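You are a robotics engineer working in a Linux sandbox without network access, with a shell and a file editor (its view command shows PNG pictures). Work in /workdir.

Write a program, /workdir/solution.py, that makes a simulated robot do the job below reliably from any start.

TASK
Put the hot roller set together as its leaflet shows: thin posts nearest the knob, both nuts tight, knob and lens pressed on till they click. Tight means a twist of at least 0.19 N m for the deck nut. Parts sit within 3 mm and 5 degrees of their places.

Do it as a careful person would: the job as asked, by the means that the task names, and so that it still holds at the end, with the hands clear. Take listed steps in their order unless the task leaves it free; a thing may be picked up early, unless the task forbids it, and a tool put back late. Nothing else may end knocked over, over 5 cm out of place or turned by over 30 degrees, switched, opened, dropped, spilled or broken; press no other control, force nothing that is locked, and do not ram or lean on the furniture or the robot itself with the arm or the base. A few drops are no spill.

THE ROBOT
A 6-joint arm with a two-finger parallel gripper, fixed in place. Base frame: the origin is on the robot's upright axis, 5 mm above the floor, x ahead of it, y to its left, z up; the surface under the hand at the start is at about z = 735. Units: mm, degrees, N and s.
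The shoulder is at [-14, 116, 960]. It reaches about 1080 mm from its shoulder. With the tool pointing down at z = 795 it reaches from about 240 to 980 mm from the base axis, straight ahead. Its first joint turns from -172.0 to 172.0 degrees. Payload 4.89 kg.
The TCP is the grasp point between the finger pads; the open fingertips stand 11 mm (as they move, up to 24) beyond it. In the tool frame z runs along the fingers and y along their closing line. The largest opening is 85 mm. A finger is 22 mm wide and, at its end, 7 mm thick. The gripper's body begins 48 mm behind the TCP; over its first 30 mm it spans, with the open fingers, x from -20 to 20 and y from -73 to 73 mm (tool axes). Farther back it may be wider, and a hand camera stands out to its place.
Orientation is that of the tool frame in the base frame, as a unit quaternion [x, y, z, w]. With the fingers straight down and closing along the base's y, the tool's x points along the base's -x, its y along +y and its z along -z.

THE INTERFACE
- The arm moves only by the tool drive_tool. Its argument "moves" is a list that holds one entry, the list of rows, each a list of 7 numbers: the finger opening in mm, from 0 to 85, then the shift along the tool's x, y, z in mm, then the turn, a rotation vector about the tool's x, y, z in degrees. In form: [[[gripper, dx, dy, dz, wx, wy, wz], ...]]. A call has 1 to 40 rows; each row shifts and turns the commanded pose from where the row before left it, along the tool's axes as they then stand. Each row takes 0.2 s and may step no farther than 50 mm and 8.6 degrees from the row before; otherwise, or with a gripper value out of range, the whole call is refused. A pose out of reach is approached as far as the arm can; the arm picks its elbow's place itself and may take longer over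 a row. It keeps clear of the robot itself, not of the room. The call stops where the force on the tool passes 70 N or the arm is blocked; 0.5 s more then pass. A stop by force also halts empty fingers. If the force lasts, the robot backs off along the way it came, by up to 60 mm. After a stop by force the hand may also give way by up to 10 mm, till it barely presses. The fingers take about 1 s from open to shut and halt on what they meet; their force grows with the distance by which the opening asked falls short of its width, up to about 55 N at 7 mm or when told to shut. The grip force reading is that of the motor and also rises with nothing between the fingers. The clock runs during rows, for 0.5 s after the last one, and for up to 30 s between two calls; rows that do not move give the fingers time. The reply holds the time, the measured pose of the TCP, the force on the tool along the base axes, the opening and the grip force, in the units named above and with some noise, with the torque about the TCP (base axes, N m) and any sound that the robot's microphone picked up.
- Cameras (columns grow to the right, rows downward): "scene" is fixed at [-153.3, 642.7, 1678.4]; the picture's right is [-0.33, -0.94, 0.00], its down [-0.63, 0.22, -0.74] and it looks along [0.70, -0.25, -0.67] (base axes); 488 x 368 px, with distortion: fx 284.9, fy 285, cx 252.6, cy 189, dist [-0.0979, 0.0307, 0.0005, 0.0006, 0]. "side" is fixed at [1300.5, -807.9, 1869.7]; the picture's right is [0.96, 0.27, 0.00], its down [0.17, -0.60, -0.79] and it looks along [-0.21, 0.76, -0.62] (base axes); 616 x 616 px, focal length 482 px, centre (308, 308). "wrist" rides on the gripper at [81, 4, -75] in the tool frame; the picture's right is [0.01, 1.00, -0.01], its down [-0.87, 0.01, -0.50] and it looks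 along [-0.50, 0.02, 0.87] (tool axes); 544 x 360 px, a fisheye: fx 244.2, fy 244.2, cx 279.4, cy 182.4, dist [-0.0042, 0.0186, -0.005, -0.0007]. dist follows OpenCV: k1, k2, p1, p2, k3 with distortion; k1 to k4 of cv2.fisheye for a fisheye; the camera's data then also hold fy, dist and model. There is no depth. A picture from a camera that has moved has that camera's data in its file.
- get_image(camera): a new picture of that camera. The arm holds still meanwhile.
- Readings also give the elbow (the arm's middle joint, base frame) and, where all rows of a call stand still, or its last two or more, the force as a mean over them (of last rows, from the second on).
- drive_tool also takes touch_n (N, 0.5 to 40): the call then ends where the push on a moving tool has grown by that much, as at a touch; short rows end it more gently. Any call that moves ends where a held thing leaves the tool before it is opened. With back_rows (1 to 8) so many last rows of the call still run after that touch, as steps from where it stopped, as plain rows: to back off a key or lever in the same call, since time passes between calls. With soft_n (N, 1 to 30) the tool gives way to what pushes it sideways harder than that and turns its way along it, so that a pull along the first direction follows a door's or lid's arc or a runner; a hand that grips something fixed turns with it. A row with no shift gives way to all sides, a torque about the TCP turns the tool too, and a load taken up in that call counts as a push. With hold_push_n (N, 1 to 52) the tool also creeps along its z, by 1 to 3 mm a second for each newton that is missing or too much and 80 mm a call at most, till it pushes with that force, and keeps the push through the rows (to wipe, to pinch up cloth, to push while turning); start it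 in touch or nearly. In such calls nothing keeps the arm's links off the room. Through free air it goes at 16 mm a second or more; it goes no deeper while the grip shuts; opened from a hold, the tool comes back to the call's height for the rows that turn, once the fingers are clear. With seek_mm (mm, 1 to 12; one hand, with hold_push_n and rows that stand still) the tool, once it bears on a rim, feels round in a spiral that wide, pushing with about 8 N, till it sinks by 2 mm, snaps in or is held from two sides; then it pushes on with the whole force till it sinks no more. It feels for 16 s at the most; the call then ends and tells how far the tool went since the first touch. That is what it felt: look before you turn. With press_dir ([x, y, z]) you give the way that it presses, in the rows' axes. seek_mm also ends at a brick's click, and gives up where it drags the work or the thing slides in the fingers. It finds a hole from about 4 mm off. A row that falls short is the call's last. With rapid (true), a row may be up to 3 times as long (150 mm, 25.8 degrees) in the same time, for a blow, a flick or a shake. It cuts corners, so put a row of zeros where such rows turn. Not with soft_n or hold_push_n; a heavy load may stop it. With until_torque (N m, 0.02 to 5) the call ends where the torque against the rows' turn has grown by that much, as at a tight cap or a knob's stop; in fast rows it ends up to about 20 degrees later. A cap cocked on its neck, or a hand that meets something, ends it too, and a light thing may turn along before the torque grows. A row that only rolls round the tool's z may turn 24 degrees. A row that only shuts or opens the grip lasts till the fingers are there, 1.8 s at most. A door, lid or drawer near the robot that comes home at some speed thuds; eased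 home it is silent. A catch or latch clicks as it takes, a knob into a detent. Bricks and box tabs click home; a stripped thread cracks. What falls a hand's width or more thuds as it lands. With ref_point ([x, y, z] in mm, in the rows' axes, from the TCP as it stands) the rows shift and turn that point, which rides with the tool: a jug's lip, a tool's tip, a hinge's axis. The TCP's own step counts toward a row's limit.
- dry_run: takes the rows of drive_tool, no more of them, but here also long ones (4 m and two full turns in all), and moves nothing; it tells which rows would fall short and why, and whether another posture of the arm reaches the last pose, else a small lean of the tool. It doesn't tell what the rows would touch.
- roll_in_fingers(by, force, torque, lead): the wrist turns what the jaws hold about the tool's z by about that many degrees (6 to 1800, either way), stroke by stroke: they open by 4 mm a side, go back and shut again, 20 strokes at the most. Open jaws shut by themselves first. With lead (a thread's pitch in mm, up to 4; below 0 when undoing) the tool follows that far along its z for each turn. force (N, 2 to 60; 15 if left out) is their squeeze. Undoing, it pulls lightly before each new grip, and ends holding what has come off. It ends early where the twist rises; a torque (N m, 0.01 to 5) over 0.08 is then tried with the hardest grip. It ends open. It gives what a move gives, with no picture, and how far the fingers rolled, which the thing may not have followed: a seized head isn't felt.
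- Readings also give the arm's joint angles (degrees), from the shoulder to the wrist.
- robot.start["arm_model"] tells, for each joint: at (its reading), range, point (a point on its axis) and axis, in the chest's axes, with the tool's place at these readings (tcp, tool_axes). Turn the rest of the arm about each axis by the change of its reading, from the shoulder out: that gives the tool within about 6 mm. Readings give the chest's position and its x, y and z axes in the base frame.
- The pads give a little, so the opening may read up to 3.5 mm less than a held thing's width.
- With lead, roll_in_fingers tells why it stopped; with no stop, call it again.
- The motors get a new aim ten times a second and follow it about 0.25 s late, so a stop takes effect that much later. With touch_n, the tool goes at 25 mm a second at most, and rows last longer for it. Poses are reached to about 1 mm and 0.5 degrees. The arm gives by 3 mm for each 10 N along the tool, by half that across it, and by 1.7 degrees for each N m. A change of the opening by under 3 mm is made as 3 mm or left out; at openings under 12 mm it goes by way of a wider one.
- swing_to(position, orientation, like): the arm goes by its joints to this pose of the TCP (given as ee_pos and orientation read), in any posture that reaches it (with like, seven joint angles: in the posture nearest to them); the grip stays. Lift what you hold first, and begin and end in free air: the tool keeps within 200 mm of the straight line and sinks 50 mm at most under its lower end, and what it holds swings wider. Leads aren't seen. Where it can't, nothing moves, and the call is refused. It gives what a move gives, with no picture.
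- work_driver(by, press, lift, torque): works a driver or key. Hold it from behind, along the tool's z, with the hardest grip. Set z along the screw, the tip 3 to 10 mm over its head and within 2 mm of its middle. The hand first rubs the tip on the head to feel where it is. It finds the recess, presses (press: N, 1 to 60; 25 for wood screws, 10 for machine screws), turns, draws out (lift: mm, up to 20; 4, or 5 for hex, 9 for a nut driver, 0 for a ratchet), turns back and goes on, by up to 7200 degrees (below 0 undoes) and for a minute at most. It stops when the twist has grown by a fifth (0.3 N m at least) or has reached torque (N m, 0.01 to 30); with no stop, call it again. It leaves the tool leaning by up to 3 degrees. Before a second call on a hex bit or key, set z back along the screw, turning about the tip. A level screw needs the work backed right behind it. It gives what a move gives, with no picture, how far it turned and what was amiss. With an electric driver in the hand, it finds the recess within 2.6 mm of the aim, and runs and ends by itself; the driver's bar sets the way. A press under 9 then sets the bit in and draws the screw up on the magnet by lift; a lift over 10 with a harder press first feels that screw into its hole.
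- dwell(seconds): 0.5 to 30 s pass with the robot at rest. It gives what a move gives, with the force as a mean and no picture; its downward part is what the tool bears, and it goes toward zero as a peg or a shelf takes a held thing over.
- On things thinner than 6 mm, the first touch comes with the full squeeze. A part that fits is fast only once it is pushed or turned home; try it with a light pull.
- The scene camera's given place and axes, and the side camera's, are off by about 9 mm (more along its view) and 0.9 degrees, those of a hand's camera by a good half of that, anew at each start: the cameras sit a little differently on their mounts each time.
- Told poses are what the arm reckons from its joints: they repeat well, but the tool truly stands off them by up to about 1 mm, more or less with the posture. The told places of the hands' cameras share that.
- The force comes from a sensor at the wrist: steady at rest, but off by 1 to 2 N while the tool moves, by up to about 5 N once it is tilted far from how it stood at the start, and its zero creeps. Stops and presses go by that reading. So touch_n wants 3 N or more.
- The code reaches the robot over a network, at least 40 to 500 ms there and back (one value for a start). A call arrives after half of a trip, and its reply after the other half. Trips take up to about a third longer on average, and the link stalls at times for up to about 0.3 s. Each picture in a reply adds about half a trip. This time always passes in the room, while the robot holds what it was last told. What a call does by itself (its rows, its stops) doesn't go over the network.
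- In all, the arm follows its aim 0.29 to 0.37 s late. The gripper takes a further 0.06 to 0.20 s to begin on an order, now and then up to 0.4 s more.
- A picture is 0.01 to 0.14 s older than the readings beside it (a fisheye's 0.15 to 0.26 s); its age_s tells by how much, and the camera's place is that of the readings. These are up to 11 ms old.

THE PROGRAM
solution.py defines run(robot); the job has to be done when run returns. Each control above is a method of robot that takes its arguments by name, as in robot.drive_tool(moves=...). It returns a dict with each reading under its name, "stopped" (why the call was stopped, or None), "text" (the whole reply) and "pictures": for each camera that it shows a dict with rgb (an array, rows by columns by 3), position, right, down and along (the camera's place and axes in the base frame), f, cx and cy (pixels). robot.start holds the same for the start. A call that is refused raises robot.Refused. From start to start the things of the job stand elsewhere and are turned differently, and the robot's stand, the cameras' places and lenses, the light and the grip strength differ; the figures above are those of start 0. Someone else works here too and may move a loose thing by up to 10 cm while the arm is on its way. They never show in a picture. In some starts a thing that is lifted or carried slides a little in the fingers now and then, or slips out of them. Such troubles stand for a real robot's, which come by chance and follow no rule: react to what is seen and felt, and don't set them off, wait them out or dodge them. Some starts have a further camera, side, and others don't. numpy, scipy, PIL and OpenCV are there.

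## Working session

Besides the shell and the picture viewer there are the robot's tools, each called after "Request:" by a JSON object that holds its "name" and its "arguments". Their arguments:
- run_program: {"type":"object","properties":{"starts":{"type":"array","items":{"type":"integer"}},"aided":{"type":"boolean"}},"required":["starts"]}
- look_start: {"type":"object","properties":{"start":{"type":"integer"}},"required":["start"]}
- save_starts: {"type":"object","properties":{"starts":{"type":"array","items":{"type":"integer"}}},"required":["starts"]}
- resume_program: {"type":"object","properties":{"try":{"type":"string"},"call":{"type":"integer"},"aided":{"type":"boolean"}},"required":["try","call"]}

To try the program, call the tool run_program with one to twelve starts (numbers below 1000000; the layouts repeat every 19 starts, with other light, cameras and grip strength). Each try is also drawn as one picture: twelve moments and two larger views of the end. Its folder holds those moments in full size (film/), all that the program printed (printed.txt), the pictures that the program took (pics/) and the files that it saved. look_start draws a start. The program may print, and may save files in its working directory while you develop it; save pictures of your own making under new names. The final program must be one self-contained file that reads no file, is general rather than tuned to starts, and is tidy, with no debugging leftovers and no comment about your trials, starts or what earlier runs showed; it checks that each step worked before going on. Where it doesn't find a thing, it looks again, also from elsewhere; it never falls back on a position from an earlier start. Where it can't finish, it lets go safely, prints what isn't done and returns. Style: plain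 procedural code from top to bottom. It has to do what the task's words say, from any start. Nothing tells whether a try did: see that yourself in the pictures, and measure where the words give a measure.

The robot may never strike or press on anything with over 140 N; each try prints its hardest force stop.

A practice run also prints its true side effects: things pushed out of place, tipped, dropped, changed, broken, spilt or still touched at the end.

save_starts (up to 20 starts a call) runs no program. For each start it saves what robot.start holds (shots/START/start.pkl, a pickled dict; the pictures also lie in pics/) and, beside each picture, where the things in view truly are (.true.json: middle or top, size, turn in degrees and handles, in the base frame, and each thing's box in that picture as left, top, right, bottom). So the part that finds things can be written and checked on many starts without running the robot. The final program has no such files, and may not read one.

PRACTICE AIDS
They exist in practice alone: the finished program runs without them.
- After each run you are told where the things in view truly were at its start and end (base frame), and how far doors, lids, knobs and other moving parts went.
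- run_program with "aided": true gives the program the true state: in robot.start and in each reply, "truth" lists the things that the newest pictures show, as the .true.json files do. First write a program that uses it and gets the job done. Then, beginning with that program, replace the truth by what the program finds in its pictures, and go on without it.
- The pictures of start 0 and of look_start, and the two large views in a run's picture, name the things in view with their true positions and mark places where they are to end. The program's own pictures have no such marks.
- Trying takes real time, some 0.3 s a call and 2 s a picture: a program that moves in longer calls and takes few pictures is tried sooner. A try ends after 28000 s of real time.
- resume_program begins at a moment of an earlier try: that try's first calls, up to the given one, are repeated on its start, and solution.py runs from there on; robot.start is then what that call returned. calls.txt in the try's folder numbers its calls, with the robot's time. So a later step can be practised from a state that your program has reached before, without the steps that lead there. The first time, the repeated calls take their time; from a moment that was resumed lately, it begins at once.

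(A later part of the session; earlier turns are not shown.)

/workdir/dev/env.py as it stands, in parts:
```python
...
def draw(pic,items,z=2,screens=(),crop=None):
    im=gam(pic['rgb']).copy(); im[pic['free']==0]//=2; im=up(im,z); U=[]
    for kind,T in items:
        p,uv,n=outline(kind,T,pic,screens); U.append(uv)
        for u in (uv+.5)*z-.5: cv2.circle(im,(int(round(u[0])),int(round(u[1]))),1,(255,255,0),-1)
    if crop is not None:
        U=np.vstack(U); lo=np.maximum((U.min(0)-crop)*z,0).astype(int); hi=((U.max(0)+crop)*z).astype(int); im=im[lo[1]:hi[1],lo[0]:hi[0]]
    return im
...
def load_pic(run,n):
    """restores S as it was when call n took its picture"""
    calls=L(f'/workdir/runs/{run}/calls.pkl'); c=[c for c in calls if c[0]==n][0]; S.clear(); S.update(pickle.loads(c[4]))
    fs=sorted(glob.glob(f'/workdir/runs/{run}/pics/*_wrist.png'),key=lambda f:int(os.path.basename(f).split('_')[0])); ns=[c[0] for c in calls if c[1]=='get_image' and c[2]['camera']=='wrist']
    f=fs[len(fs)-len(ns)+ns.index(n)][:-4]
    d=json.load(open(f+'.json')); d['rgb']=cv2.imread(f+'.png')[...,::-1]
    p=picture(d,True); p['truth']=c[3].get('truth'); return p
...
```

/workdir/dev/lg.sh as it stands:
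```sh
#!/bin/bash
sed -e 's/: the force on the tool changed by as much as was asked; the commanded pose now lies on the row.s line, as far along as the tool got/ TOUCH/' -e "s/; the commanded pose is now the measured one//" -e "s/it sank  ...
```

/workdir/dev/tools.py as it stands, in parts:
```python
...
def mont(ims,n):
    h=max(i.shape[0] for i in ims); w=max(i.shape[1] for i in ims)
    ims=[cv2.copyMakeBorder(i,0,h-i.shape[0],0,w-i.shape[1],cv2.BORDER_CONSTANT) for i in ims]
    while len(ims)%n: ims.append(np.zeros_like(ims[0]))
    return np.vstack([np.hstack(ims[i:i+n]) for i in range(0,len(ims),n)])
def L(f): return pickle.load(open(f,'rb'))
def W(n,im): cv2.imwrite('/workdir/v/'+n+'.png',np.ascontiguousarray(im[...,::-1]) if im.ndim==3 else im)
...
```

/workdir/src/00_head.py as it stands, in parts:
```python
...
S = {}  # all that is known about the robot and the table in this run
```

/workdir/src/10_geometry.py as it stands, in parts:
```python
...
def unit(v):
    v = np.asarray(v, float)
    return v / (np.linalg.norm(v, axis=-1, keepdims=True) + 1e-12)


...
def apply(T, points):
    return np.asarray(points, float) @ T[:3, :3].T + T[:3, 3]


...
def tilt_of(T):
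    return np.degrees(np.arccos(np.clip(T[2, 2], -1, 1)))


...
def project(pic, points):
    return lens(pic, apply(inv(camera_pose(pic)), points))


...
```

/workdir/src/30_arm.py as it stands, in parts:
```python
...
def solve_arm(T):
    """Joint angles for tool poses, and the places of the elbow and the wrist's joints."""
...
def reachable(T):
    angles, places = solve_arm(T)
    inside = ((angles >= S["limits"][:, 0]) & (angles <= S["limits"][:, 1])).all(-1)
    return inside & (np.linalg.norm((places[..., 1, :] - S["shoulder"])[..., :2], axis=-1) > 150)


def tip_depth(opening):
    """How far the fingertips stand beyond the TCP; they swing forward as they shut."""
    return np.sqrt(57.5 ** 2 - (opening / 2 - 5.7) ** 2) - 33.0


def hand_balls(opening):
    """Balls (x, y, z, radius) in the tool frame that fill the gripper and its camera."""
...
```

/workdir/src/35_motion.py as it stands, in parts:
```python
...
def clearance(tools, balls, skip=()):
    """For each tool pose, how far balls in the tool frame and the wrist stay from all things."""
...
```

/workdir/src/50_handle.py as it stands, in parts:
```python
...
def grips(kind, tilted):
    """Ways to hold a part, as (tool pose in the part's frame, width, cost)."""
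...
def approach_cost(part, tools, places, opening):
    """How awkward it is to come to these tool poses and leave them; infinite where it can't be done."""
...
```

View /workdir/v/a.png

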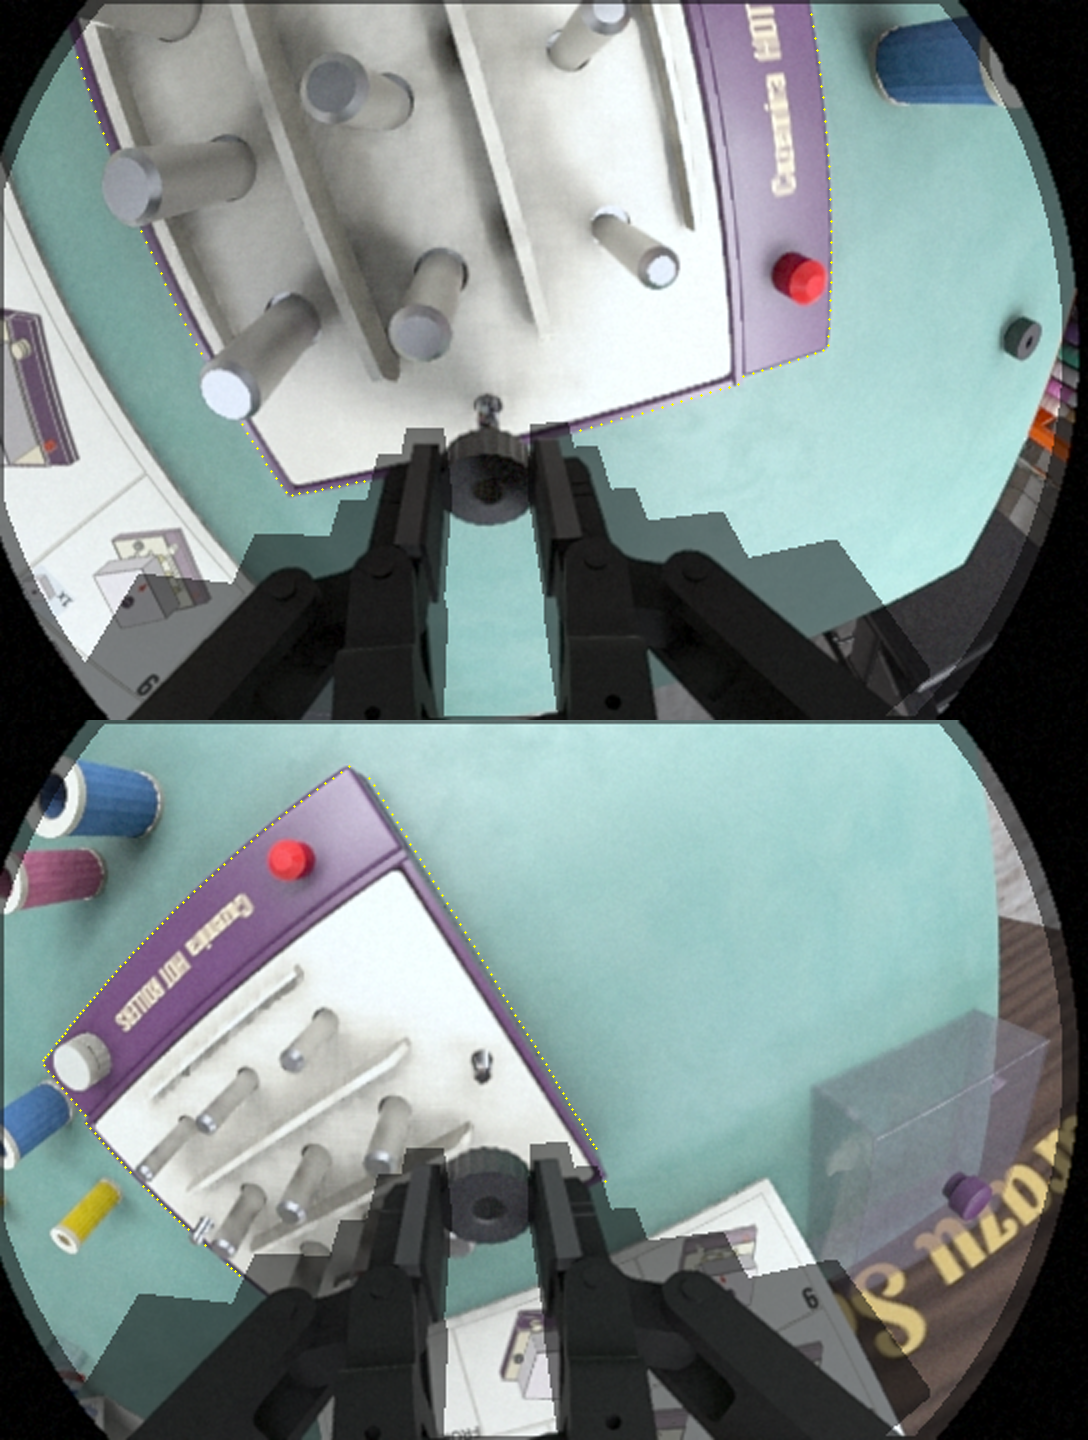

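```bash
cd /workdir && for r in 012_start18 012_start17 012_start16 011_start7; do echo $r; bash dev/lg.sh $r | grep -v '>' | grep -E "touch |pushed|sought|INSPECT|\] case" | awk '/INSPECT nut|touch/{n++} n<16' | cut -c1-130; done
```

```text
012_start18
[87 205s] case 0.61 [-0.08 -0.66 0. 0. 0. -0.04] ERR[0.1 0.21 0.18] -0.1 truetilt 0
[89 208s] touch 5.278
[91 211s] pushed 0.585
[95 217s] INSPECT lens 0.67 [-0.25 -0.13 3.17] 0.4 
[103 232s] INSPECT lens 0.66 [-0.2 -0.07 -0.05] 0.1 
[165 354s] case 0.68 [ 0.31 0.35 0. 0. 0. -0.04] ERR[0.5 0.45 0.18] -0.1 truetilt 0
[167 357s] touch 3.134
[169 359s] pushed -1.767
[173 365s] INSPECT knob 0.89 [-0.04 -0.53 2.42] 1.1 
[181 380s] INSPECT knob 0.88 [-0.01 -0.45 0.63] 0.9 
[190 397s] case 0.93 [-0.81 -0.35 0. 0. 0. 0.05] ERR[-0.01 0.55 0.18] -0.1 truetilt 0
[192 399s] case 0.7 [ 0.34 -0.14 0. 0. 0. 0.03] ERR[0.11 0.19 0.18] -0.0 truetilt 0
[194 403s] touch 0.134
[198 409s] INSPECT thin heater 0.73 [-0.28 0.31 0.3 ] 0.2 ERR[-0.29 -0.19 -0.13] -0.2 truetilt 0
[214 439s] case 0.89 [-0.86 -0.72 0. 0. 0. 0.06] ERR[-0.74 0.44 0.18] -0.0 truetilt 0
[223 459s] case 0.97 [0.74 0.9 0. 0. 0. 0.03] ERR[0.43 0.44 0.18] 0.0 truetilt 0
[227 465s] touch 0.315
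[231 471s] INSPECT medium heater 0.76 [0.08 0.29 0.13] 0.4 ERR[-0.04 0.7 -0.3 ] -0.0 truetilt 0
[244 496s] touch 0.002
[248 502s] INSPECT thick heater 0.75 [0.45 0.01 0.4 ] 0.3 ERR[ 0.34 -0.03 -0.03] -0.2 truetilt 0
[288 580s] touch -0.049
[292 586s] INSPECT deck 0.88 [ 0.15 -0.51 0.17] 0.0 ERR[-0.3 0.64 0.28] -0.3 truetilt 0
[332 672s] touch -0.85
[336 678s] INSPECT nut 0.67 [-0.24 0.04 5.45] 0.4 ERR[325.94 79.01 35.03] truetilt 0
[389 784s] touch -1.085
[393 790s] INSPECT large roller 0.77 [ 0.28 0.45 -0.55] 0.3 ERR[-0.26 0.52 -0.99] truetilt 0
[461 918s] touch -1.204
[465 924s] INSPECT medium roller 0.78 [ 0.09 -0.04 -0.54] 0.2 ERR[ 0.18 0.31 -0.97] truetilt 0
[544 1085s] touch -0.947
[548 1091s] INSPECT small roller 0.78 [ 0.11 0.09 -0.81] 0.4 
[745 1447s] touch -0.42
[749 1452s] INSPECT lid 0.78 [0.01 0.47 0.39] 0.3 
012_start17
[59 152s] case 0.68 [-0.01 0.31 0. 0. 0. -0.04] ERR[-0.14 0.12 0.3 ] -0.3 truetilt 0
[61 155s] case 0.63 [ 0.26 -0.18 0. 0. 0. -0.09] ERR[-0.1 -0.16 0.3 ] -0.4 truetilt 0
[63 159s] touch 0.297
[67 164s] INSPECT lens 0.64 [-0.39 0. 0.62] 0.3 
[79 189s] INSPECT lens 0.66 [-0.25 -0.01 0.21] 0.2 
[143 345s] case 0.69 [0.06 0.52 0. 0. 0. 0.06] ERR[0.02 0.96 0.3 ] -0.4 truetilt 0
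[145 348s] touch 8.972
[147 351s] pushed 8.972
[149 356s] sought 0.368
[153 363s] INSPECT knob 0.88 [ 0.09 -0.39 1.55] 1.1 
[166 390s] touch 1.274
[170 396s] INSPECT thin heater 0.71 [-0.1 -0.07 0.89] 0.1 ERR[0.34 0.4 1.8 ] -0.3 truetilt 0
[202 465s] touch 0.924
[206 471s] INSPECT medium heater 0.75 [-0.42 0.19 0.57] 0.3 ERR[-0.52 0.52 1.48] -0.2 truetilt 0
[219 497s] touch 0.456
[223 502s] INSPECT thick heater 0.77 [-0.32 0.04 0.58] 0.3 ERR[-0.53 0.52 1.48] -0.1 truetilt 0
[236 531s] touch 0.791
[240 537s] INSPECT deck 0.87 [-0.37 -0.46 0.52] 0.2 ERR[-0.82 0.66 1.56] -0.1 truetilt 0
[280 636s] touch 3.023
[282 638s] pushed 3.023
[284 645s] sought 5.131
[288 650s] touch 2.596
[290 653s] pushed 2.596
[292 659s] sought 4.905
[296 664s] touch 10.058
[298 666s] pushed 6.379
[300 674s] sought 3.779
[324 732s] case 0.74 [2.61 0.18 0. 0. 0. 0.04] ERR[ 2.18 -0.89 0.3 ] 0.1 truetilt 0
[326 734s] case 0.77 [ 1.25 0.04 0. 0. 0. -0.07] ERR[ 3.1 -1.69 0.3 ] -0.0 truetilt 0
[328 737s] touch 11.82
[330 740s] pushed 11.822
[332 746s] sought 3.22
[336 751s] touch 11.617
[338 754s] pushed 11.618
[340 760s] sought 2.615
[344 765s] touch 11.468
[346 768s] pushed 11.47
[348 774s] sought 2.47
[363 802s] case 0.84 [-3.68 -0.31 0. 0. 0. 0.18] ERR[0.22 0.57 0.3 ] 0.4 truetilt 0
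[372 832s] case 0.75 [2.85 0.06 0. 0. 0. 0.02] ERR[ 2.37 -1.32 0.3 ] 0.4 truetilt 0
[374 834s] case 0.76 [ 1.24 0.18 0. 0. 0. -0.09] ERR[ 3.37 -2. 0.3 ] 0.3 truetilt 0
[376 838s] touch 11.815
[378 840s] pushed 11.715
[380 846s] sought 2.913
[384 852s] touch 11.576
[386 854s] pushed 11.576
[388 860s] sought 2.876
[392 866s] touch 11.668
[394 868s] pushed 11.561
[396 874s] sought 2.662
[411 903s] case 0.82 [-3.71 -0.64 0. 0. 0. 0.16] ERR[-0.45 0.81 0.3 ] 0.4 truetilt 0
[420 933s] case 0.77 [2.84 0.18 0. 0. 0. 0.06] ERR[ 1.77 -1. 0.3 ] 0.5 truetilt 0
[422 935s] case 0.79 [ 1.35 -0.09 0. 0. 0. -0.1 ] ERR[ 2.68 -1.95 0.3 ] 0.4 truetilt 0
012_start16
[72 175s] case 0.67 [ 0.11 -0.01 0. 0. 0. 0.01] ERR[-0.33 -0.16 -0.41] -0.2 truetilt 0
[74 177s] case 0.68 [-0.08 0.1 0. 0. 0. 0.07] ERR[-0.24 -0.09 -0.41] -0.1 truetilt 0
[76 180s] touch 4.752
[78 182s] pushed 0.052
[82 188s] INSPECT lens 0.71 [0.11 0.02 0.62] 0.3 
[94 211s] INSPECT lens 0.64 [-0.02 -0.1 -0.58] 0.1 
011_start7
[523 1095s] case 0.74 [ 0.49 -0.15 0. 0. 0. 0.11] ERR[-0.11 0.44 0.11] 0.4 truetilt 0
```

```bash
cd /workdir && bash dev/lg.sh 012_start13 | grep -v stock | head -48 | cut -c1-210;  echo; bash dev/lg.sh 012_start16 | awk '/FORCED DROP knob/{f=1} f' | grep -v '>' | head -30 | cut -c1-210
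```

```text
[13 20s] sides [(0.7), (0.46), (0.37), (0.36)]
[23 46s] sides [(0.82), (0.33), (0.22), (0.2)]
[23 46s] calibrated 5 0.823 1.029 746.254 [-2.4 -3.78 7.23 0.15 -0.69 -0.26] ERR[0.47 1.09 0.98] -0.4 truetilt 0
[23 46s] plan lens 195 13.21 ((0.0), (13.0))
[25 75s] relocate lens 0.66 [0.15 0.73 0. 0. 0. 0. ] 
[27 80s] > {'touch_n': 6} F [0.2, -0.2, 0.9] M [0.05, 0.04, 0.02] open 29.3 
[28 83s] gripped 16.5 16.054 [ 0.14 -0.11 0.39 0.15 -0.06 0.33]
[30 85s] held lens 0.67 [ 1.06 0.35 0.69 -0. 0.27 -0.01] tilt 0.22 0.67
[30 85s] FORCED DROP lens 2
[31 90s] > {} F [-0.62, -0.41, 0.49] M [0.08, -0.09, 0.01] open 0.0 heard: thud
[33 92s] TROUBLE the lens slipped
[42 106s] clues lens [([426., 290., 756.]), 0.65), ([726., 40., 861.]), 0.15), ([676., 60., 866.]), 0.14)]
[50 122s] identify lens fill 0.613 sure 0.555 tilt 95.181 low -0.106 [424.49 287.62 754.51] [((0.56), 100), ((0.54), 90), ((0.51), 110), ((0.5), 100), ((0.44), 10)]
[50 122s] plan lens 7 inf None
[50 122s] way round lens 53.845 pick lean 14.819 put lean -20.0 ((16.053925233494514), (29.053925233494514))
[52 130s] relocate lens 0.52 [ 0.04 -0.32 -0.42 -0.41 -0. -0.04] 
[54 135s] > {'touch_n': 6} F [0.1, -1.1, 0.6] M [0.2, -0.01, 0.01] open 29.3 
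[55 137s] gripped 16.1 16.054 [-0.44 0.4 -0.06 -0.04 0. -0.06]
[57 140s] held lens 0.39 [ 0.47 0.37 0.65 -0.01 -0.04 0.31] tilt 95.31 0.39
[60 148s] > {'touch_n': 4} F [0.0, -1.0, 0.9] M [0.17, -0.03, 0.0] open 16.1 
[61 150s] > {'touch_n': 3} F [0.0, -0.9, 1.2] M [0.17, -0.08, 0.02] open 16.1 stopped in row 6 TOUCH
[61 150s] lowered lens 0.652 low 0.603 tilt 90.198
[63 154s] plan lens 7 inf None
[63 154s] way round lens 50.763 pick lean 0.268 put lean 0.0 ((16.053925233494514), (29.053925233494514))
[65 156s] relocate lens 0.64 [-0. 0.24 0.24 0.01 0. 0. ] 
[67 161s] > {'touch_n': 6} F [0.2, -0.7, 0.3] M [0.12, 0.04, 0.01] open 29.7 
[68 164s] gripped 16.1 16.054 [ 0.47 0.72 -0.38 -0.07 -0.13 -0.03]
[70 166s] held lens 0.6 [-0.65 1.07 -0.42 -0.01 -0.49 0.45] tilt 90.67 0.6
[73 172s] > {'touch_n': 4} F [-0.5, -1.1, 0.6] M [0.17, -0.08, 0.02] open 16.1 
[74 174s] > {'touch_n': 3} F [-0.6, -0.8, 2.9] M [0.08, 0.0, -0.01] open 16.1 stops so far: 1, the hardest at 70 N | stopped in row 6: the force on the tool passed its limit at 70 N (the readings are from after
[74 174s] lowered lens -0.367 low -0.373 tilt 90.102
[76 178s] plan lens 7 inf None
[76 178s] way round lens 50.712 pick lean 0.135 put lean 0.0 ((16.053925233494514), (29.053925233494514))
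[78 181s] relocate lens 0.6 [ 0. -0.07 -0.38 0.65 -0. 0. ] 
[80 186s] > {'touch_n': 6} F [-0.4, -0.6, 0.3] M [0.12, -0.07, -0.01] open 29.7 stops so far: 1, the hardest at 70 N
[81 188s] gripped 16.1 16.054 [ 0.07 -0.54 -0.69 0.31 0. -0.16]
[83 191s] held lens 0.74 [ 0.47 0.21 -0.12 -0. -0.22 0.03] tilt 90.3 0.74
[86 197s] > {'touch_n': 4} F [-0.4, -0.6, -0.1] M [0.09, -0.05, 0.01] open 16.1 stops so far: 1, the hardest at 70 N
[87 199s] > {'touch_n': 3} F [-0.2, -0.6, 1.2] M [0.1, -0.02, 0.01] open 16.1 stops so far: 1, the hardest at 70 N | stopped in row 6 TOUCH
[87 199s] lowered lens -0.464 low -0.471 tilt 90.073
[89 203s] plan lens 7 inf None
[89 203s] way round lens 50.777 pick lean 0.255 put lean 0.0 ((16.053925233494514), (29.053925233494514))
[91 206s] relocate lens 0.6 [-0. 0.82 -0.56 0.12 0. 0. ] 
[93 211s] > {'touch_n': 6} F [-0.1, -0.8, 0.7] M [0.15, -0.02, 0.03] open 28.8 stops so far: 1, the hardest at 70 N
[94 213s] gripped 16.1 16.054 [ 0.18 0.12 -0.49 -0.07 -0.41 -0.31]
[96 216s] held lens 0.63 [ 0.06 0.65 0.11 -0. -0.5 0.33] tilt 90.61 0.63
[99 222s] > {'touch_n': 4} F [0.0, -1.1, 0.1] M [0.19, -0.01, 0.0] open 16.1 stops so far: 1, the hardest at 70 N
[100 224s] > {'touch_n': 3} F [0.0, -1.6, 0.5] M [0.24, -0.01, 0.01] open 16.1 stops so far: 1, the hardest at 70 N | stopped in row 6 TOUCH

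[101 231s] FORCED DROP knob 3
[104 238s] TROUBLE the knob slipped
[113 250s] relocate medium roller 0.84 [-0.48 0.51 0. 0. 0. 0. ] ERR[-0.96 -0.06 0.53] truetilt 0
[113 250s] relocate large roller 0.85 [ 0.27 -0.37 0. 0. 0. 0. ] ERR[-0.03 -0.78 0.53] truetilt 0
[113 250s] relocate nut 0.8 [-2.83 -0.03 0. 0. 0. 0. ] ERR[-455.6 507.57 -0.07] truetilt 0
[113 250s] clues knob [([380., 450., 758.]), 0.2), ([590., 90., 773.]), 0.19), ([385., 395., 813.]), 0.17)]
[121 264s] identify knob fill 0.462 sure 0.685 tilt 179.792 low 0.071 [380.61 443.71 751.38] [((0.69), 180), ((0.68), 0), ((0.35), 40), ((0.33), 50), ((0.29), 140)]
[121 264s] plan knob 47 inf None
[121 264s] way round knob 58.532 pick lean 34.896 put lean -55.0 ((24.364186618597717), (37.364186618597714))
[123 277s] relocate knob 0.71 [-0.36 1.05 0. -0. 0. -0. ] 
[126 283s] gripped 24.9 24.364 [-0.69 0.45 0.13 -0.08 -0.02 -0.19]
[128 285s] held knob 0.62 [-0.39 -0.09 0.33 0.01 -1.07 -0.15] tilt 178.86 0.62
[132 297s] lowered knob 0.479 low 0.389 tilt 90.128
[134 300s] plan knob 11 inf None
[134 300s] way round knob 49.877 pick lean 0.409 put lean 0.0 ((24.364186618597717), (37.364186618597714))
[136 304s] relocate knob 0.64 [ 3.02 1.77 -1.53 -0.35 0.6 -0. ] 
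[139 310s] gripped 24.4 24.364 [-0.08 -0.13 -0.39 -0.05 -0.4 -0.08]
[141 312s] held knob 0.7 [-0.07 -0.42 0.19 -0. 3.75 0.05] tilt 86.39 0.66
[145 322s] lowered knob 0.297 low 0.256 tilt 89.725
[147 326s] plan knob 5 inf None
[147 326s] way round knob 49.158 pick lean 0.303 put lean 0.0 ((24.364186618597717), (37.364186618597714))
[149 328s] relocate knob 0.74 [ 0.41 0.24 0.09 0.01 -0.02 -0. ] 
[152 334s] gripped 24.4 24.364 [ 0.28 0.04 0.1 0.24 -0.26 0.35]
[154 336s] held knob 0.69 [-0.1 -0.36 -0.55 -0. -0.31 0.17] tilt 89.66 0.67
[158 343s] lowered knob 0.578 low 0.581 tilt 90.079
[160 347s] plan knob 5 inf None
[160 347s] way round knob 49.104 pick lean 0.081 put lean 0.0 ((24.364186618597717), (37.364186618597714))
[162 349s] relocate knob 0.72 [-0.3 -0.18 -0.24 -0.06 0.1 -0. ] 
[165 355s] gripped 24.4 24.364 [ 0.25 0.09 -0.12 -0.06 0.19 -0.21]
[167 358s] held knob 0.75 [-0.2 -0.32 0.01 -0.01 3.79 0.16] tilt 86.25 0.67
```

```bash
cd /workdir && cat > /tmp/a.py <<'E'
exec(open('/workdir/dev/env.py').read())
for run,n,kind in (('012_start13',78,'lens'),('012_start16',162,'knob')):
    p=load_pic(run,n); S['clutter']=cKDTree([(0,0,0)])
    part=[q for q in S['parts'] if q['kind']==kind][0]; T=part['pose']; print(kind,T[:3,3],T[:3,2], 'radial',unit((T[:3,3]-S['shoulder'])*(1,1,0)), np.linalg.norm((T[:3,3]-S['shoulder'])[:2]))
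    print(S['limits'].T)
    for tool,w,c in grips(kind,True):
        G=T@tool
        if abs(G[2,1])<.15 and G[2,2]<-.5:
            print(round(180-tilt_of(tool)),'lean',round(180-tilt_of(G)),'x up',round(G[2,0],2),'reach',reachable(G),solve_arm(G)[0].round(),'clear',clearance(G[None],hand_balls(w+13),[part]).round(1),'tip',(apply(G,[(x,0,tip_depth(w)) for x in (-11,0,11)])[:,2]-S['table']).round(1), approach_cost(part,G[None],[T],w+13).round(1))
E
python3 /tmp/a.py
```

```text
lens [325.73 345.22 754.3 ] [-0.77 -0.64 -0.  ] radial [ 0.61  0.79 -0.  ] 435.6506528840048
[[-167.  -92.   12.  -63.   25. -172.]
 [ 167.  109.  161.  270.  155.  172.]]
125 lean 35 x up 0.57 reach True [ 36.  31. 108. 104.  92.  -3.] clear [7.4] tip [ 1.5  7.8 14.1] [12.1]
135 lean 45 x up -0.71 reach False [ 36.  37. 100.  92.  93. 178.] clear [-18.8] tip [17.   9.3  1.5] [inf]
145 lean 55 x up -0.82 reach False [ 36.  43.  92.  80.  93. 178.] clear [-20.5] tip [19.5 10.5  1.5] [inf]
110 lean 20 x up 0.34 reach True [ 35.  24. 120. 123.  91.  -4.] clear [7.1] tip [1.5 5.3 9. ] [9.8]
35 lean 55 x up 0.82 reach False [ 29.  70. 155. 280.  81. 174.] clear [-48.6] tip [ 1.5 10.5 19.5] [inf]
90 lean 0 x up -0.0 reach True [ 34.  18. 136. 153.  90.  -5.] clear [6.1] tip [1.5 1.5 1.5] [5.7]
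45 lean 45 x up 0.71 reach False [ 30.  55. 157. 257.  83. 173.] clear [-3.] tip [ 1.5  9.3 17.1] [inf]
55 lean 35 x up 0.58 reach False [ 31.  38. 156. 229.  85. 173.] clear [7.4] tip [ 1.5  7.8 14.1] [inf]
70 lean 20 x up -0.34 reach True [ 33.  22. 150. 191.  88.  -6.] clear [7.1] tip [9.  5.3 1.5] [9.9]
70 lean 20 x up 0.34 reach False [ 33.  22. 150. 191.  88. 174.] clear [7.1] tip [1.5 5.3 9. ] [inf]
55 lean 35 x up -0.58 reach True [ 31.  38. 156. 229.  85.  -7.] clear [7.4] tip [14.1  7.8  1.5] [inf]
45 lean 45 x up -0.71 reach False [ 30.  55. 157. 257.  83.  -7.] clear [-3.] tip [17.1  9.3  1.5] [inf]
90 lean 0 x up 0.0 reach False [ 34.  18. 136. 153.  90. 175.] clear [6.1] tip [1.5 1.5 1.5] [inf]
35 lean 55 x up -0.82 reach False [ 29.  70. 155. 280.  81.  -6.] clear [-48.6] tip [19.5 10.5  1.5] [inf]
110 lean 20 x up -0.34 reach False [ 35.  24. 120. 123.  91. 176.] clear [7.1] tip [9.  5.3 1.5] [inf]
145 lean 55 x up 0.82 reach True [36. 43. 92. 80. 93. -2.] clear [-11.] tip [ 1.5 10.5 19.5] [inf]
135 lean 45 x up 0.71 reach True [ 36.  37. 100.  92.  93.  -2.] clear [6.8] tip [ 1.5  9.3 17. ] [14.1]
125 lean 35 x up -0.57 reach False [ 36.  31. 108. 104.  92. 177.] clear [0.5] tip [14.1  7.8  1.5] [inf]
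90 lean 0 x up -0.0 reach True [ 34.  18. 136. 153.  90.  85.] clear [7.6] tip [3.1 3.  3. ] [5.6]
90 lean 0 x up 0.0 reach True [ 34.  18. 136. 153.  90. -95.] clear [7.6] tip [3.  3.  3.1] [5.7]
knob [486.78 445.44 754.66] [-0.77 -0.64 -0.  ] radial [ 0.69  0.72 -0.  ] 617.0360125149518
[[-167.  -92.   12.  -63.   25. -172.]
 [ 167.  109.  161.  270.  155.  172.]]
125 lean 35 x up 0.57 reach True [35. 51. 69. 86. 93. -4.] clear [7.5] tip [ 1.2  7.5 13.8] [12.1]
135 lean 45 x up -0.71 reach False [ 35.  58.  58.  71.  93. 177.] clear [4.4] tip [16.7  9.   1.2] [inf]
145 lean 55 x up -0.82 reach False [ 35.  67.  44.  56.  94. 177.] clear [-20.5] tip [19.2 10.2  1.2] [inf]
110 lean 20 x up 0.34 reach True [ 34.  42.  86. 108.  92.  -5.] clear [7.3] tip [1.2 4.9 8.7] [9.7]
35 lean 55 x up 0.82 reach False [ 30.  53. 131. 239.  82. 174.] clear [-49.] tip [ 1.2 10.2 19.2] [inf]
90 lean 0 x up -0.0 reach True [ 34.  34. 105. 140.  90.  -6.] clear [9.] tip [3.9 3.9 3.8] [4.1]
45 lean 45 x up 0.71 reach False [ 31.  45. 131. 221.  83. 173.] clear [-3.4] tip [ 1.2  8.9 16.7] [inf]
55 lean 35 x up 0.57 reach False [ 31.  38. 129. 202.  85. 173.] clear [7.5] tip [ 1.2  7.5 13.8] [inf]
70 lean 20 x up -0.34 reach True [ 32.  33. 121. 174.  87.  -7.] clear [7.2] tip [8.7 4.9 1.2] [9.8]
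70 lean 20 x up 0.34 reach False [ 32.  33. 121. 174.  87. 173.] clear [7.2] tip [1.2 4.9 8.7] [inf]
55 lean 35 x up -0.57 reach True [ 31.  38. 129. 202.  85.  -7.] clear [-0.5] tip [13.8  7.5  1.2] [inf]
45 lean 45 x up -0.71 reach True [ 31.  45. 131. 221.  83.  -7.] clear [-3.4] tip [16.7  8.9  1.2] [inf]
90 lean 0 x up 0.0 reach False [ 34.  34. 105. 140.  90. 174.] clear [9.] tip [3.8 3.9 3.9] [inf]
35 lean 55 x up -0.82 reach True [ 30.  53. 131. 239.  82.  -6.] clear [-49.] tip [19.2 10.2  1.2] [inf]
110 lean 20 x up -0.34 reach False [ 34.  42.  86. 108.  92. 175.] clear [7.3] tip [8.7 4.9 1.2] [inf]
145 lean 55 x up 0.82 reach True [35. 67. 44. 56. 94. -3.] clear [7.2] tip [ 1.2 10.2 19.2] [inf]
135 lean 45 x up 0.71 reach True [35. 58. 58. 71. 93. -3.] clear [7.4] tip [ 1.2  9.  16.7] [13.8]
125 lean 35 x up -0.57 reach False [ 35.  51.  69.  86.  93. 176.] clear [7.5] tip [13.8  7.5  1.2] [inf]
```

```bash
cd /workdir && bash dev/lg.sh 012_start18 | awk '/INSPECT nut/{f=1} f' | grep -v "> {'touch_n'" | grep -v -E "relocate (small|medium|large|nut).* 0\.[6-9]|clues" | sed -e 's/ \[((.*//' | cut -c1-200
```

```text
[336 678s] INSPECT nut 0.67 [-0.24 0.04 5.45] 0.4 ERR[325.94 79.01 35.03] truetilt 0
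[336 678s] plan large roller 195 6.208 ((0.0), (13.000000000000004))
[341 689s] gripped 31.3 31.403 [-0.17 0.5 -0.63 0.06 -0.22 -0.13]
[343 691s] held large roller 0.78 [-0.62 0.34 1.29 -0.02 0.52 -0.07] tilt 0.51 ERR[ 1.02 0.56 -1.02] truetilt 0 0.76
[343 691s] FORCED DROP large roller 0
[344 695s] > {} F [0.18, -0.64, -0.11] M [0.12, 0.03, -0.01] open 0.0 heard: thud
[346 698s] TROUBLE the large roller slipped
[363 725s] identify large roller fill 0.572 sure 0.81 tilt 90.146 low -0.127 [693.38 445.37 764.45] ERR[ 0.38 0.37 -0.55] truetilt 90
[363 725s] plan large roller 27 inf None
[363 725s] way round large roller 12.09 pick lean 34.854 put lean 55.0 ((31.402784972562895), (44.4027849725629))
[368 743s] gripped 31.3 31.403 [ 0.43 0.45 -0.54 -0.09 0.35 -0.3 ]
[370 745s] held large roller 0.84 [ 0.09 0.26 -0.03 -0. -0.14 0.26] tilt 89.59 ERR[ 0.09 0.38 -0.17] truetilt 90 0.84
[374 756s] lowered large roller -0.384 low -0.372 tilt 0.353
[376 760s] plan large roller 241 6.208 ((0.0), (13.000000000000004))
[381 772s] gripped 31.3 31.403 [ 0.11 -0.15 -0.03 0.13 0.39 0.09]
[383 774s] held large roller 0.81 [-0.59 -0.31 1.38 0.01 0.46 0.09] tilt 0.4 ERR[ 0.72 0.21 -1.33] truetilt 0 0.77
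[385 777s] held large roller 0.74 [ 0.32 0.01 -0.33 -0. 0.02 -0. ] tilt 0.51 ERR[ 0.33 1.24 -1.64] truetilt 1 0.74
[387 779s] held large roller 0.76 [-0.09 -0.03 0.07 -0.01 0.11 0.01] tilt 0.32 ERR[-0.17 0.64 -0.86] truetilt 0 0.75
[389 784s] touch -1.085
[393 790s] INSPECT large roller 0.77 [ 0.28 0.45 -0.55] 0.3 ERR[-0.26 0.52 -0.99] truetilt 0
[393 790s] plan medium roller 183 6.211 ((0.0), (13.0))
[398 800s] gripped 25.5 25.861 [ 0.13 0.41 0.09 -0.03 0.11 -0.02]
[400 802s] held medium roller 0.73 [ 0.14 0.35 0.6 -0.05 0.55 0. ] tilt 0.46 ERR[-0.11 0.13 -0.02] truetilt 0 0.73
[400 802s] FORCED DROP medium roller 0
[401 806s] > {} F [0.39, -0.91, -0.07] M [0.14, 0.08, 0.01] open 0.0 heard: thud
[403 809s] TROUBLE the medium roller slipped
[420 837s] identify medium roller fill 0.572 sure 0.822 tilt 89.959 low -0.185 [628.42 543.43 761.84] ERR[ 0.42 0.43 -0.16] truetilt 90
[420 837s] plan medium roller 20 inf None
[420 837s] way round medium roller 15.913 pick lean 34.959 put lean -55.0 ((25.861117036228265), (38.861117036228265))
[425 850s] gripped 26.1 25.861 [-0.32 -0.24 -0.13 -0.16 -0.18 -0.08]
[427 852s] held medium roller 0.66 [-0.12 -0.18 0.35 0. -0.5 0.19] tilt 90.61 ERR[ 0.84 -0.18 -0.6 ] truetilt 90 0.66
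[429 858s] > {} F [-0.5, -1.3, 0.8] M [0.01, -0.13, -0.15] open 0.0 stopped in row 7: the held thing left the tool
[430 860s] TROUBLE the medium roller slipped
[448 891s] identify medium roller fill 0.58 sure 0.819 tilt 89.861 low -0.148 [559.87 330.02 761.77] ERR[-0.13 0.02 -0.23] truetilt 90
[448 891s] plan medium roller 239 6.341 ((0.0), (13.0))
[453 905s] gripped 25.5 25.861 [ 0.65 0.28 0.19 -0.06 -0.15 -0.13]
[455 907s] held medium roller 0.75 [-0.6 0.21 1.02 0.02 1.18 -0.07] tilt 1.17 ERR[ 0.3 0.72 -0.88] truetilt 0 0.73
[457 910s] held medium roller 0.74 [-0.28 -0.12 0.26 0.04 -0.34 0.01] tilt 0.5 ERR[ 1. 0.76 -0.81] truetilt 1 0.73
[459 912s] held medium roller 0.74 [-0.2 0.1 -2.8 0. 0.49 -0.03] tilt 0.59 ERR[ 0.9 1.58 -1.28] truetilt 1 0.74
[461 918s] touch -1.204
[465 924s] INSPECT medium roller 0.78 [ 0.09 -0.04 -0.54] 0.2 ERR[ 0.18 0.31 -0.97] truetilt 0
[465 924s] plan small roller 191 15.709 ((0.0), (13.0))
[470 938s] gripped 20.3 20.319 [ 0.76 -0.47 -0.13 0.06 -0.15 -0.33]
[472 940s] held small roller 0.77 [-0.17 -0.54 0.65 0.04 0.18 0.05] tilt 0.65 ERR[-0.28 -0.07 -0.17] truetilt 0 0.77
[472 940s] FORCED DROP small roller 6
[475 947s] TROUBLE the small roller slipped
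[484 961s] relocate lid 0.66 [-0.58 -0.3 0. 0. 0. 0.01] ERR[ 0.21 1.35 -0.79] -0.1 truetilt 0
[492 974s] identify small roller fill 0.573 sure 0.767 tilt 90.029 low 29.514 [469.12 574.93 788.22] ERR[ 0.12 -0.07 -0.78] truetilt 90
[492 974s] plan small roller 14 inf None
[492 974s] way round small roller 18.354 pick lean 35.029 put lean -55.0 ((20.31944909989364), (33.31944909989364))
[497 989s] gripped 19.7 20.319 [ 0.34 -0.17 0.23 0.05 0.11 0.28]
[499 991s] held small roller 0.66 [-0.14 -0.16 0.25 -0. 0.4 -0.19] tilt 89.66 ERR[ 0.13 1.23 -0.62] truetilt 90 0.66
[500 998s] > {} F [-0.7, -0.8, 0.8] M [-0.06, -0.1, -0.09] open 0.0 heard: thud | stopped in row 31: the held thing left the tool
[501 1000s] TROUBLE the small roller slipped
[518 1029s] identify small roller fill 0.595 sure 0.796 tilt 90.055 low 0.152 [525.15 509.57 759.04] ERR[0.15 0.57 0.04] truetilt 90
[518 1029s] plan small roller 22 inf None
[518 1029s] way round small roller 12.801 pick lean 35.055 put lean 55.0 ((20.31944909989364), (33.31944909989364))
[523 1040s] gripped 20.0 20.319 [-0.48 -0.04 0.27 -0.16 0.08 0.28]
[525 1042s] held small roller 0.86 [ 0.45 -0.09 0.03 -0.01 -0.23 0.59] tilt 89.74 ERR[ 0.06 -0.09 -0.6 ] truetilt 90 0.86
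[529 1056s] lowered small roller -0.436 low -0.416 tilt 0.425
[531 1060s] plan small roller 241 6.548 ((0.0), (13.0))
[536 1073s] gripped 20.3 20.319 [0.13 0.54 0.07 0.11 0.04 0.23]
[538 1075s] held small roller 0.76 [-0.31 0.47 1.01 0. 0.31 -0.01] tilt 0.45 0.76
[540 1078s] held small roller 0.75 [-0.07 -0.14 0.09 -0.01 0.03 0.01] tilt 0.23 0.75
[542 1080s] held small roller 0.73 [-0.22 0.03 0.2 -0.02 0.07 0. ] tilt 0.34 0.73
[544 1085s] touch -0.947
[548 1091s] INSPECT small roller 0.78 [ 0.11 0.09 -0.81] 0.4 
[548 1091s] plan lid 2 inf None
[548 1091s] way round lid 11.692 pick lean 45.0 put lean 45.0 ((26.230561565317238), (39.23056156531724))
[550 1095s] relocate lid 0.66 [-0.73 -0.84 0. 0. 0. -0.21] 
[553 1101s] gripped 27.3 26.231 [-0.26 0.39 0.77 -0.34 -0.09 0.17]
[555 1103s] held lid 0.61 [-0.06 0.75 -0.09 -0.13 0.12 0.06] tilt 0.23 0.61
[559 1115s] lowered lid 1.226 low 0.732 tilt 0.501
[561 1119s] plan lid 243 5.489 ((8.537736562175269e-07), (13.0))
[563 1123s] relocate lid 0.73 [ 0.29 -0.24 -0. 0. -0. 0.16] 
[566 1128s] gripped 27.5 26.231 [-0.18 -0.05 -0.4 -0.11 0.34 0.15]
[568 1131s] held lid 0.75 [ 0.23 0.48 1.26 -0.09 0.22 0.03] tilt 0.46 0.75
[568 1131s] FORCED DROP lid 7
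[571 1139s] TROUBLE the lid slipped
[588 1165s] identify lid fill 0.531 sure 0.267 tilt 10.854 low 18.964 [432.76 643. 829.73]
[596 1179s] identify lid fill 0.428 sure 0.102 tilt 88.704 low -87.049 [411.41 556.34 772.77]
[604 1193s] identify lid fill 0.337 sure 0.115 tilt 75.352 low -74.223 [330.31 655.29 772.84]
[636 1250s] identify lid fill 0.524 sure 0.702 tilt 5.809 low 29.065 [427.45 641.81 828.9 ]
[636 1250s] plan lid 221 7.89 ((8.537736562175269e-07), (13.0))
[638 1257s] relocate lid 0.7 [ 0.25 0.21 -0.02 -0. -0. -0.05] 
[641 1264s] gripped 27.5 26.231 [-0.36 -0.08 0.05 0.24 -0.38 -0.03]
[642 1265s] > {} F [0.3, -0.8, -0.7] M [0.14, 0.02, 0.0] open 0.0 stopped in row 5: the held thing left the tool
[643 1267s] TROUBLE the lid slipped
[660 1293s] identify lid fill 0.541 sure 0.734 tilt 6.057 low 29.018 [425.83 639.29 828.55]
[660 1293s] plan lid 220 7.91 ((0.0), (13.0))
[662 1301s] relocate lid 0.71 [ 0.08 -0.05 -0.01 -0.01 0. -0.09] 
[665 1307s] gripped 27.5 26.231 [-0.31 -0.21 -0.03 0.12 0.15 0.42]
[666 1309s] > {} F [0.2, -0.7, -0.7] M [0.1, 0.02, -0.01] open 0.0 stopped in row 6: the held thing left the tool
[667 1310s] TROUBLE the lid slipped
[684 1337s] identify lid fill 0.489 sure 0.316 tilt 12.417 low 10.495 [418.31 649.85 822.19]
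[692 1351s] identify lid fill 0.307 sure 0.113 tilt 83.367 low -84.12 [428.76 538.73 776.25]
[700 1365s] identify lid fill 0.465 sure 0.089 tilt 76.738 low -86.46 [321.82 660.87 775.5 ]
[732 1422s] identify lid fill 0.481 sure 0.689 tilt 0.287 low 28.8 [411.37 646.53 820.5 ]
[732 1422s] plan lid 218 5.461 ((0.0), (13.0))
[734 1429s] relocate lid 0.76 [ 0.08 -0.12 0. -0. -0. 0.31] 
[737 1435s] gripped 27.5 26.231 [ 0.18 -0.71 -0. 0.08 -0.37 -0.13]
[739 1437s] held lid 0.67 [ 0.02 -0.63 0.14 0.19 0. 0.31] tilt 0.05 0.67
[741 1439s] held lid 0.7 [-0.2 0.04 0.01 0.06 0.09 -0.06] tilt 0.05 0.7
[743 1441s] held lid 0.72 [ 0.03 -0.01 0.01 0.03 -0.05 0.02] tilt 0.07 0.72
[745 1447s] touch -0.42
[749 1452s] INSPECT lid 0.78 [0.01 0.47 0.39] 0.3 
[750 1454s] LEFT []
[750 1454s] cpu 210.351
```

```bash
cd /workdir && grep -h "passed its limit" runs/*/log.txt | cut -c1-330; cat > /tmp/a.py <<'E'
exec(open('/workdir/dev/env.py').read())
C=L('/workdir/runs/012_start13/calls.pkl')
for c in C:
    if c[0] in (73,74,75,86,87): print(c[0],c[2],c[3]['ee_pos'],c[3]['clock']); 
print([c for c in C if c[0]==74][0][3]['text'])
E
python3 /tmp/a.py
```

```text
[74 174s]    > drive_tool {'touch_n': 3} F [-0.6, -0.8, 2.9] M [0.08, 0.0, -0.01] open 16.1 stops so far: 1, the hardest at 70 N | stopped in row 6: the force on the tool passed its limit at 70 N (the readings are from after the stop); the commanded pose is now the measured one
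[126 272s]    > drive_tool {'touch_n': 3} F [0.0, -0.5, 1.1] M [0.09, -0.01, 0.01] open 16.1 stops so far: 2, the hardest at 70 N | stopped in row 6: the force on the tool passed its limit at 70 N (the readings are from after the stop); the commanded pose is now the measured one
[127 273s]    > drive_tool {} F [-1.72, -1.67, 5.39] M [0.12, -0.08, 0.02] open 25.5 stops so far: 3, the hardest at 70 N | stopped in row 1: the force on the tool passed its limit at 70 N (the readings are from after the stop); the commanded pose is now the measured one
[139 296s]    > drive_tool {'touch_n': 3} F [-1.0, -1.1, 1.1] M [0.17, -0.13, 0.01] open 16.1 stops so far: 4, the hardest at 70 N | stopped in row 8: the force on the tool passed its limit at 70 N (the readings are from after the stop); the commanded pose is now the measured one
73 {'moves': [[[0.0, -0.1283, 0.4623, 10.8127, -0.2103, -0.0813, -0.0078], [0.0, -0.113, 0.4226, 10.8145, -0.2103, -0.0812, -0.0078], [0.0, 0.0, -0.0, 0.0, -0.0, -0.0, -0.0]]], 'touch_n': 4} [319.4, 340.1, 776.3] 172.5
74 {'moves': [[[0.0, 0.0364, -0.0512, 0.4695, -0.0019, 0.0067, -0.0009], [0.0, 0.0944, -0.1331, 1.2206, -0.005, 0.0174, -0.0024], [0.0, 0.1446, -0.2049, 1.8779, -0.0077, 0.0268, -0.0038], [0.0, 0.1438, -0.2051, 1.8779, -0.0077, 0.0268, -0.0038], [0.0, 0.0929, -0.1335, 1.2207, -0.005, 0.0174, -0.0024], [0.0, 0.0356, -0.0514, 0.4695, -0.0019, 0.0067, -0.0009], [0.0, 0.0, -0.0, 0.0, -0.0, 0.0, 0.0]]], 'touch_n': 3} [318.8, 339.1, 771.8] 174.4
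75 {'moves': [[[25.1, 0.0, 0.0, 0.0, -0.0, -0.0, 0.0], [25.1, 0.0, 0.0, 0.0, -0.0, -0.0, 0.0], [25.1, 0.0, 0.0, 0.0, -0.0, -0.0, 0.0]]]} [318.8, 339.1, 771.9] 176.0
86 {'moves': [[[0.0, -0.3921, -0.3974, 10.415, 0.0589, -0.0517, -0.0608], [0.0, -0.3822, -0.3871, 10.4158, 0.0589, -0.0518, -0.0608], [0.0, 0.0, -0.0, 0.0, 0.0, -0.0, 0.0]]], 'touch_n': 4} [320.9, 339.5, 777.3] 197.1
87 {'moves': [[[0.0, -0.0053, 0.0077, 0.3925, -0.0112, 0.0073, -0.0064], [0.0, -0.0139, 0.0198, 1.0204, -0.0291, 0.0191, -0.0166], [0.0, -0.0219, 0.0296, 1.5698, -0.0448, 0.0294, -0.0255], [0.0, -0.0228, 0.0284, 1.5698, -0.0448, 0.0294, -0.0255], [0.0, -0.0236, 0.0271, 1.5698, -0.0448, 0.0294, -0.0255], [0.0, -0.0159, 0.0168, 1.0204, -0.0291, 0.0191, -0.0166], [0.0, -0.0062, 0.0063, 0.3925, -0.0112, 0.0074, -0.0064], [0.0, 0.0, -0.0, 0.0, 0.0, -0.0, -0.0]]], 'touch_n': 3} [320.6, 339.3, 772.3] 199.0
clock: 174.4
ee_pos: [318.8, 339.1, 771.8]
orientation: [-0.342, 0.94, -0.001, -0.002]
contact_force: [-0.6, -0.8, 2.9]
moment: [0.08, 0.0, -0.01]
opening: 16.1
grip_force: 90.4
joint angles: [34.3, 17.9, 0.0, 135.5, 153.1, 90.0, -5.7]
elbow: [164.1, 78.9, 1365.0]
joints allow a turn about the tool's z of: [180.0, -170.0]
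chest position: [-0.1, -0.1, 959.9]
chest axes: [[1.0, 0.0, 0.0001], [0.0, 1.0, 0.0001], [-0.0001, -0.0001, 1.0]]
stops so far: 1, the hardest at 70 N
stopped in row 6: the force on the tool passed its limit at 70 N (the readings are from after the stop); the commanded pose is now the measured one
```

```bash
cd /workdir && for r in 14 15; do bash dev/lg.sh 012_start$r | grep -v -E "stock|>" | sed -n 8,16p | cut -c1-200; done; cat > /tmp/a.py <<'E'
exec(open('/workdir/dev/env.py').read())
ims=[]
for run,kind in (('012_start14','lens'),('012_start15','lens')):
    C=L(f'/workdir/runs/{run}/calls.pkl'); ns=[c[0] for c in C if c[1]=='get_image']
    p=load_pic(run,ns[-1]); S['clutter']=cKDTree([(0,0,0)])
    part=[q for q in S['parts'] if q['kind']==kind][0]; T=part['pose']; print(kind,T[:3,3],T[:3,2],S['table'], 'radial',unit((T[:3,3]-S['shoulder'])*(1,1,0)), np.linalg.norm((T[:3,3]-S['shoulder'])[:2]))
    R=[]
    for tool,w,c in grips(kind,bool(tilt_of(T)>30)):
        G=T@tool
        if abs(G[2,1])<.15 and G[2,2]<-.5:
            R.append((clearance(G[None],hand_balls(w+6),[part])[0].round(1),round(180-tilt_of(tool)),'lean',round(180-tilt_of(G)),'x up',round(G[2,0],2),'reach',reachable(G),solve_arm(G)[0].round(),'tip',(apply(G,[(x,0,tip_depth(w)) for x in (-11,0,11)])[:,2]-S['table']).round(1), approach_cost(part,G[None],[T],w+6).round(1)))
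    for r in sorted(R,key=lambda r:-r[0])[:6]: print(*r)
    parts=S['parts']
    for n in [n for n in ns if 43<n<52][:2]:
        p=load_pic(run,n); u=project(p,T[:3,3]).astype(int); im=draw(p,[(kind,T)],4); ims.append(im[max(u[1]-50,0)*4:(u[1]+50)*4,max(u[0]-60,0)*4:(u[0]+60)*4])
W('a',mont(ims,2))
E
python3 /tmp/a.py
```

```text
[30 88s] FORCED DROP lens 2
[33 96s] TROUBLE the lens slipped
[42 109s] relocate medium roller 0.83 [-0.58 0.18 0. 0. 0. 0. ] ERR[-0.97 0.57 -0.63] truetilt 0
[42 109s] relocate small roller 0.82 [-0.32 0.01 0. 0. 0. 0. ] ERR[ 0.06 -0.18 -0.63] truetilt 0
[42 109s] relocate large roller 0.8 [ 0.03 -0.45 0. 0. 0. 0. ] ERR[-0.12 0.03 -0.63] truetilt 0
[42 109s] clues lens [([262., 386., 754.]), 0.62)]
[50 126s] identify lens fill 0.542 sure 0.741 tilt 136.981 low -0.189 [264.5 385.65 751.78] [((0.74), 140), ((0.73), 140), ((0.7), 40), ((0.52), 20), ((0.51), 20)]
[50 126s] plan lens 0 inf None
[50 126s] TROUBLE the fingers can't get at the lens
[30 85s] FORCED DROP lens 4
[33 93s] TROUBLE the lens slipped
[42 107s] relocate small roller 0.9 [-0.21 -0.05 0. 0. 0. 0. ] ERR[-0.44 1.08 -0.07] truetilt 0
[42 107s] clues lens [([652., -90., 755.]), 0.41)]
[50 125s] identify lens fill 0.482 sure 0.712 tilt 0.812 low -0.381 [654.7 -92.91 752.45] [((0.71), 0), ((0.52), 180), ((0.51), 180), ((0.51), 20), ((0.45), 30)]
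[50 125s] plan lens 0 inf None
[50 125s] TROUBLE the fingers can't get at the lens
[60 148s] relocate deck 0.79 [-1.42 2.51 0. 0. 0. -0.08] ERR[-0.34 -2.35 -0.27] -0.3 truetilt 0
[60 148s] relocate medium roller 0.77 [ 0.39 -0.18 0. 0. 0. 0. ] ERR[ 0.01 0.63 -0.07] truetilt 0
lens [259.56 388.52 757.29] [ 0.58 -0.36 -0.73] 743.9355550662307 radial [ 0.46  0.89 -0.  ] 436.77157598324465
-0.6 125 lean 12 x up -0.21 reach True [  37.   18.  134.  147.   79. -112.] tip [10.4  8.2  5.9] [inf]
-0.6 125 lean 12 x up 0.21 reach True [ 37.  18. 134. 147.  79.  68.] tip [ 5.9  8.2 10.4] [inf]
-0.7 135 lean 2 x up 0.03 reach True [ 43.  18. 134. 151.  88.  75.] tip [7.9 8.3 8.6] [inf]
-0.7 135 lean 2 x up -0.03 reach True [  43.   18.  134.  151.   88. -105.] tip [8.6 8.3 7.9] [inf]
-5.0 145 lean 8 x up -0.14 reach True [ 49.  19. 134. 154.  98.  80.] tip [9.6 8.  6.5] [inf]
-5.0 145 lean 8 x up 0.14 reach True [  49.   19.  134.  154.   98. -100.] tip [6.5 8.  9.6] [inf]
lens [654.38 -90.09 744.43] [ 0.   -0.01  1.  ] 744.704622507298 radial [ 0.99 -0.15 -0.  ] 601.0429847655182
-0.0 16 lean 16 x up -0.28 reach True [-19.  39.  92. 115.  95. 161.] tip [7.3 4.3 1.2] [inf]
-0.0 16 lean 16 x up 0.28 reach True [-19.  39.  92. 115.  95. -19.] tip [1.2 4.3 7.3] [inf]
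-0.8 8 lean 8 x up -0.14 reach True [-20.  36.  99. 127.  92. 159.] tip [4.3 2.8 1.2] [inf]
-0.8 8 lean 8 x up 0.14 reach True [-20.  36.  99. 127.  92. -21.] tip [1.2 2.8 4.3] [inf]
-1.4 0 lean 1 x up 0.0 reach True [-22.  34. 106. 139.  89. -22.] tip [2.7 2.7 2.8] [inf]
-1.4 0 lean 1 x up -0.0 reach True [-22.  34. 106. 139.  89. 158.] tip [2.8 2.7 2.7] [inf]
```

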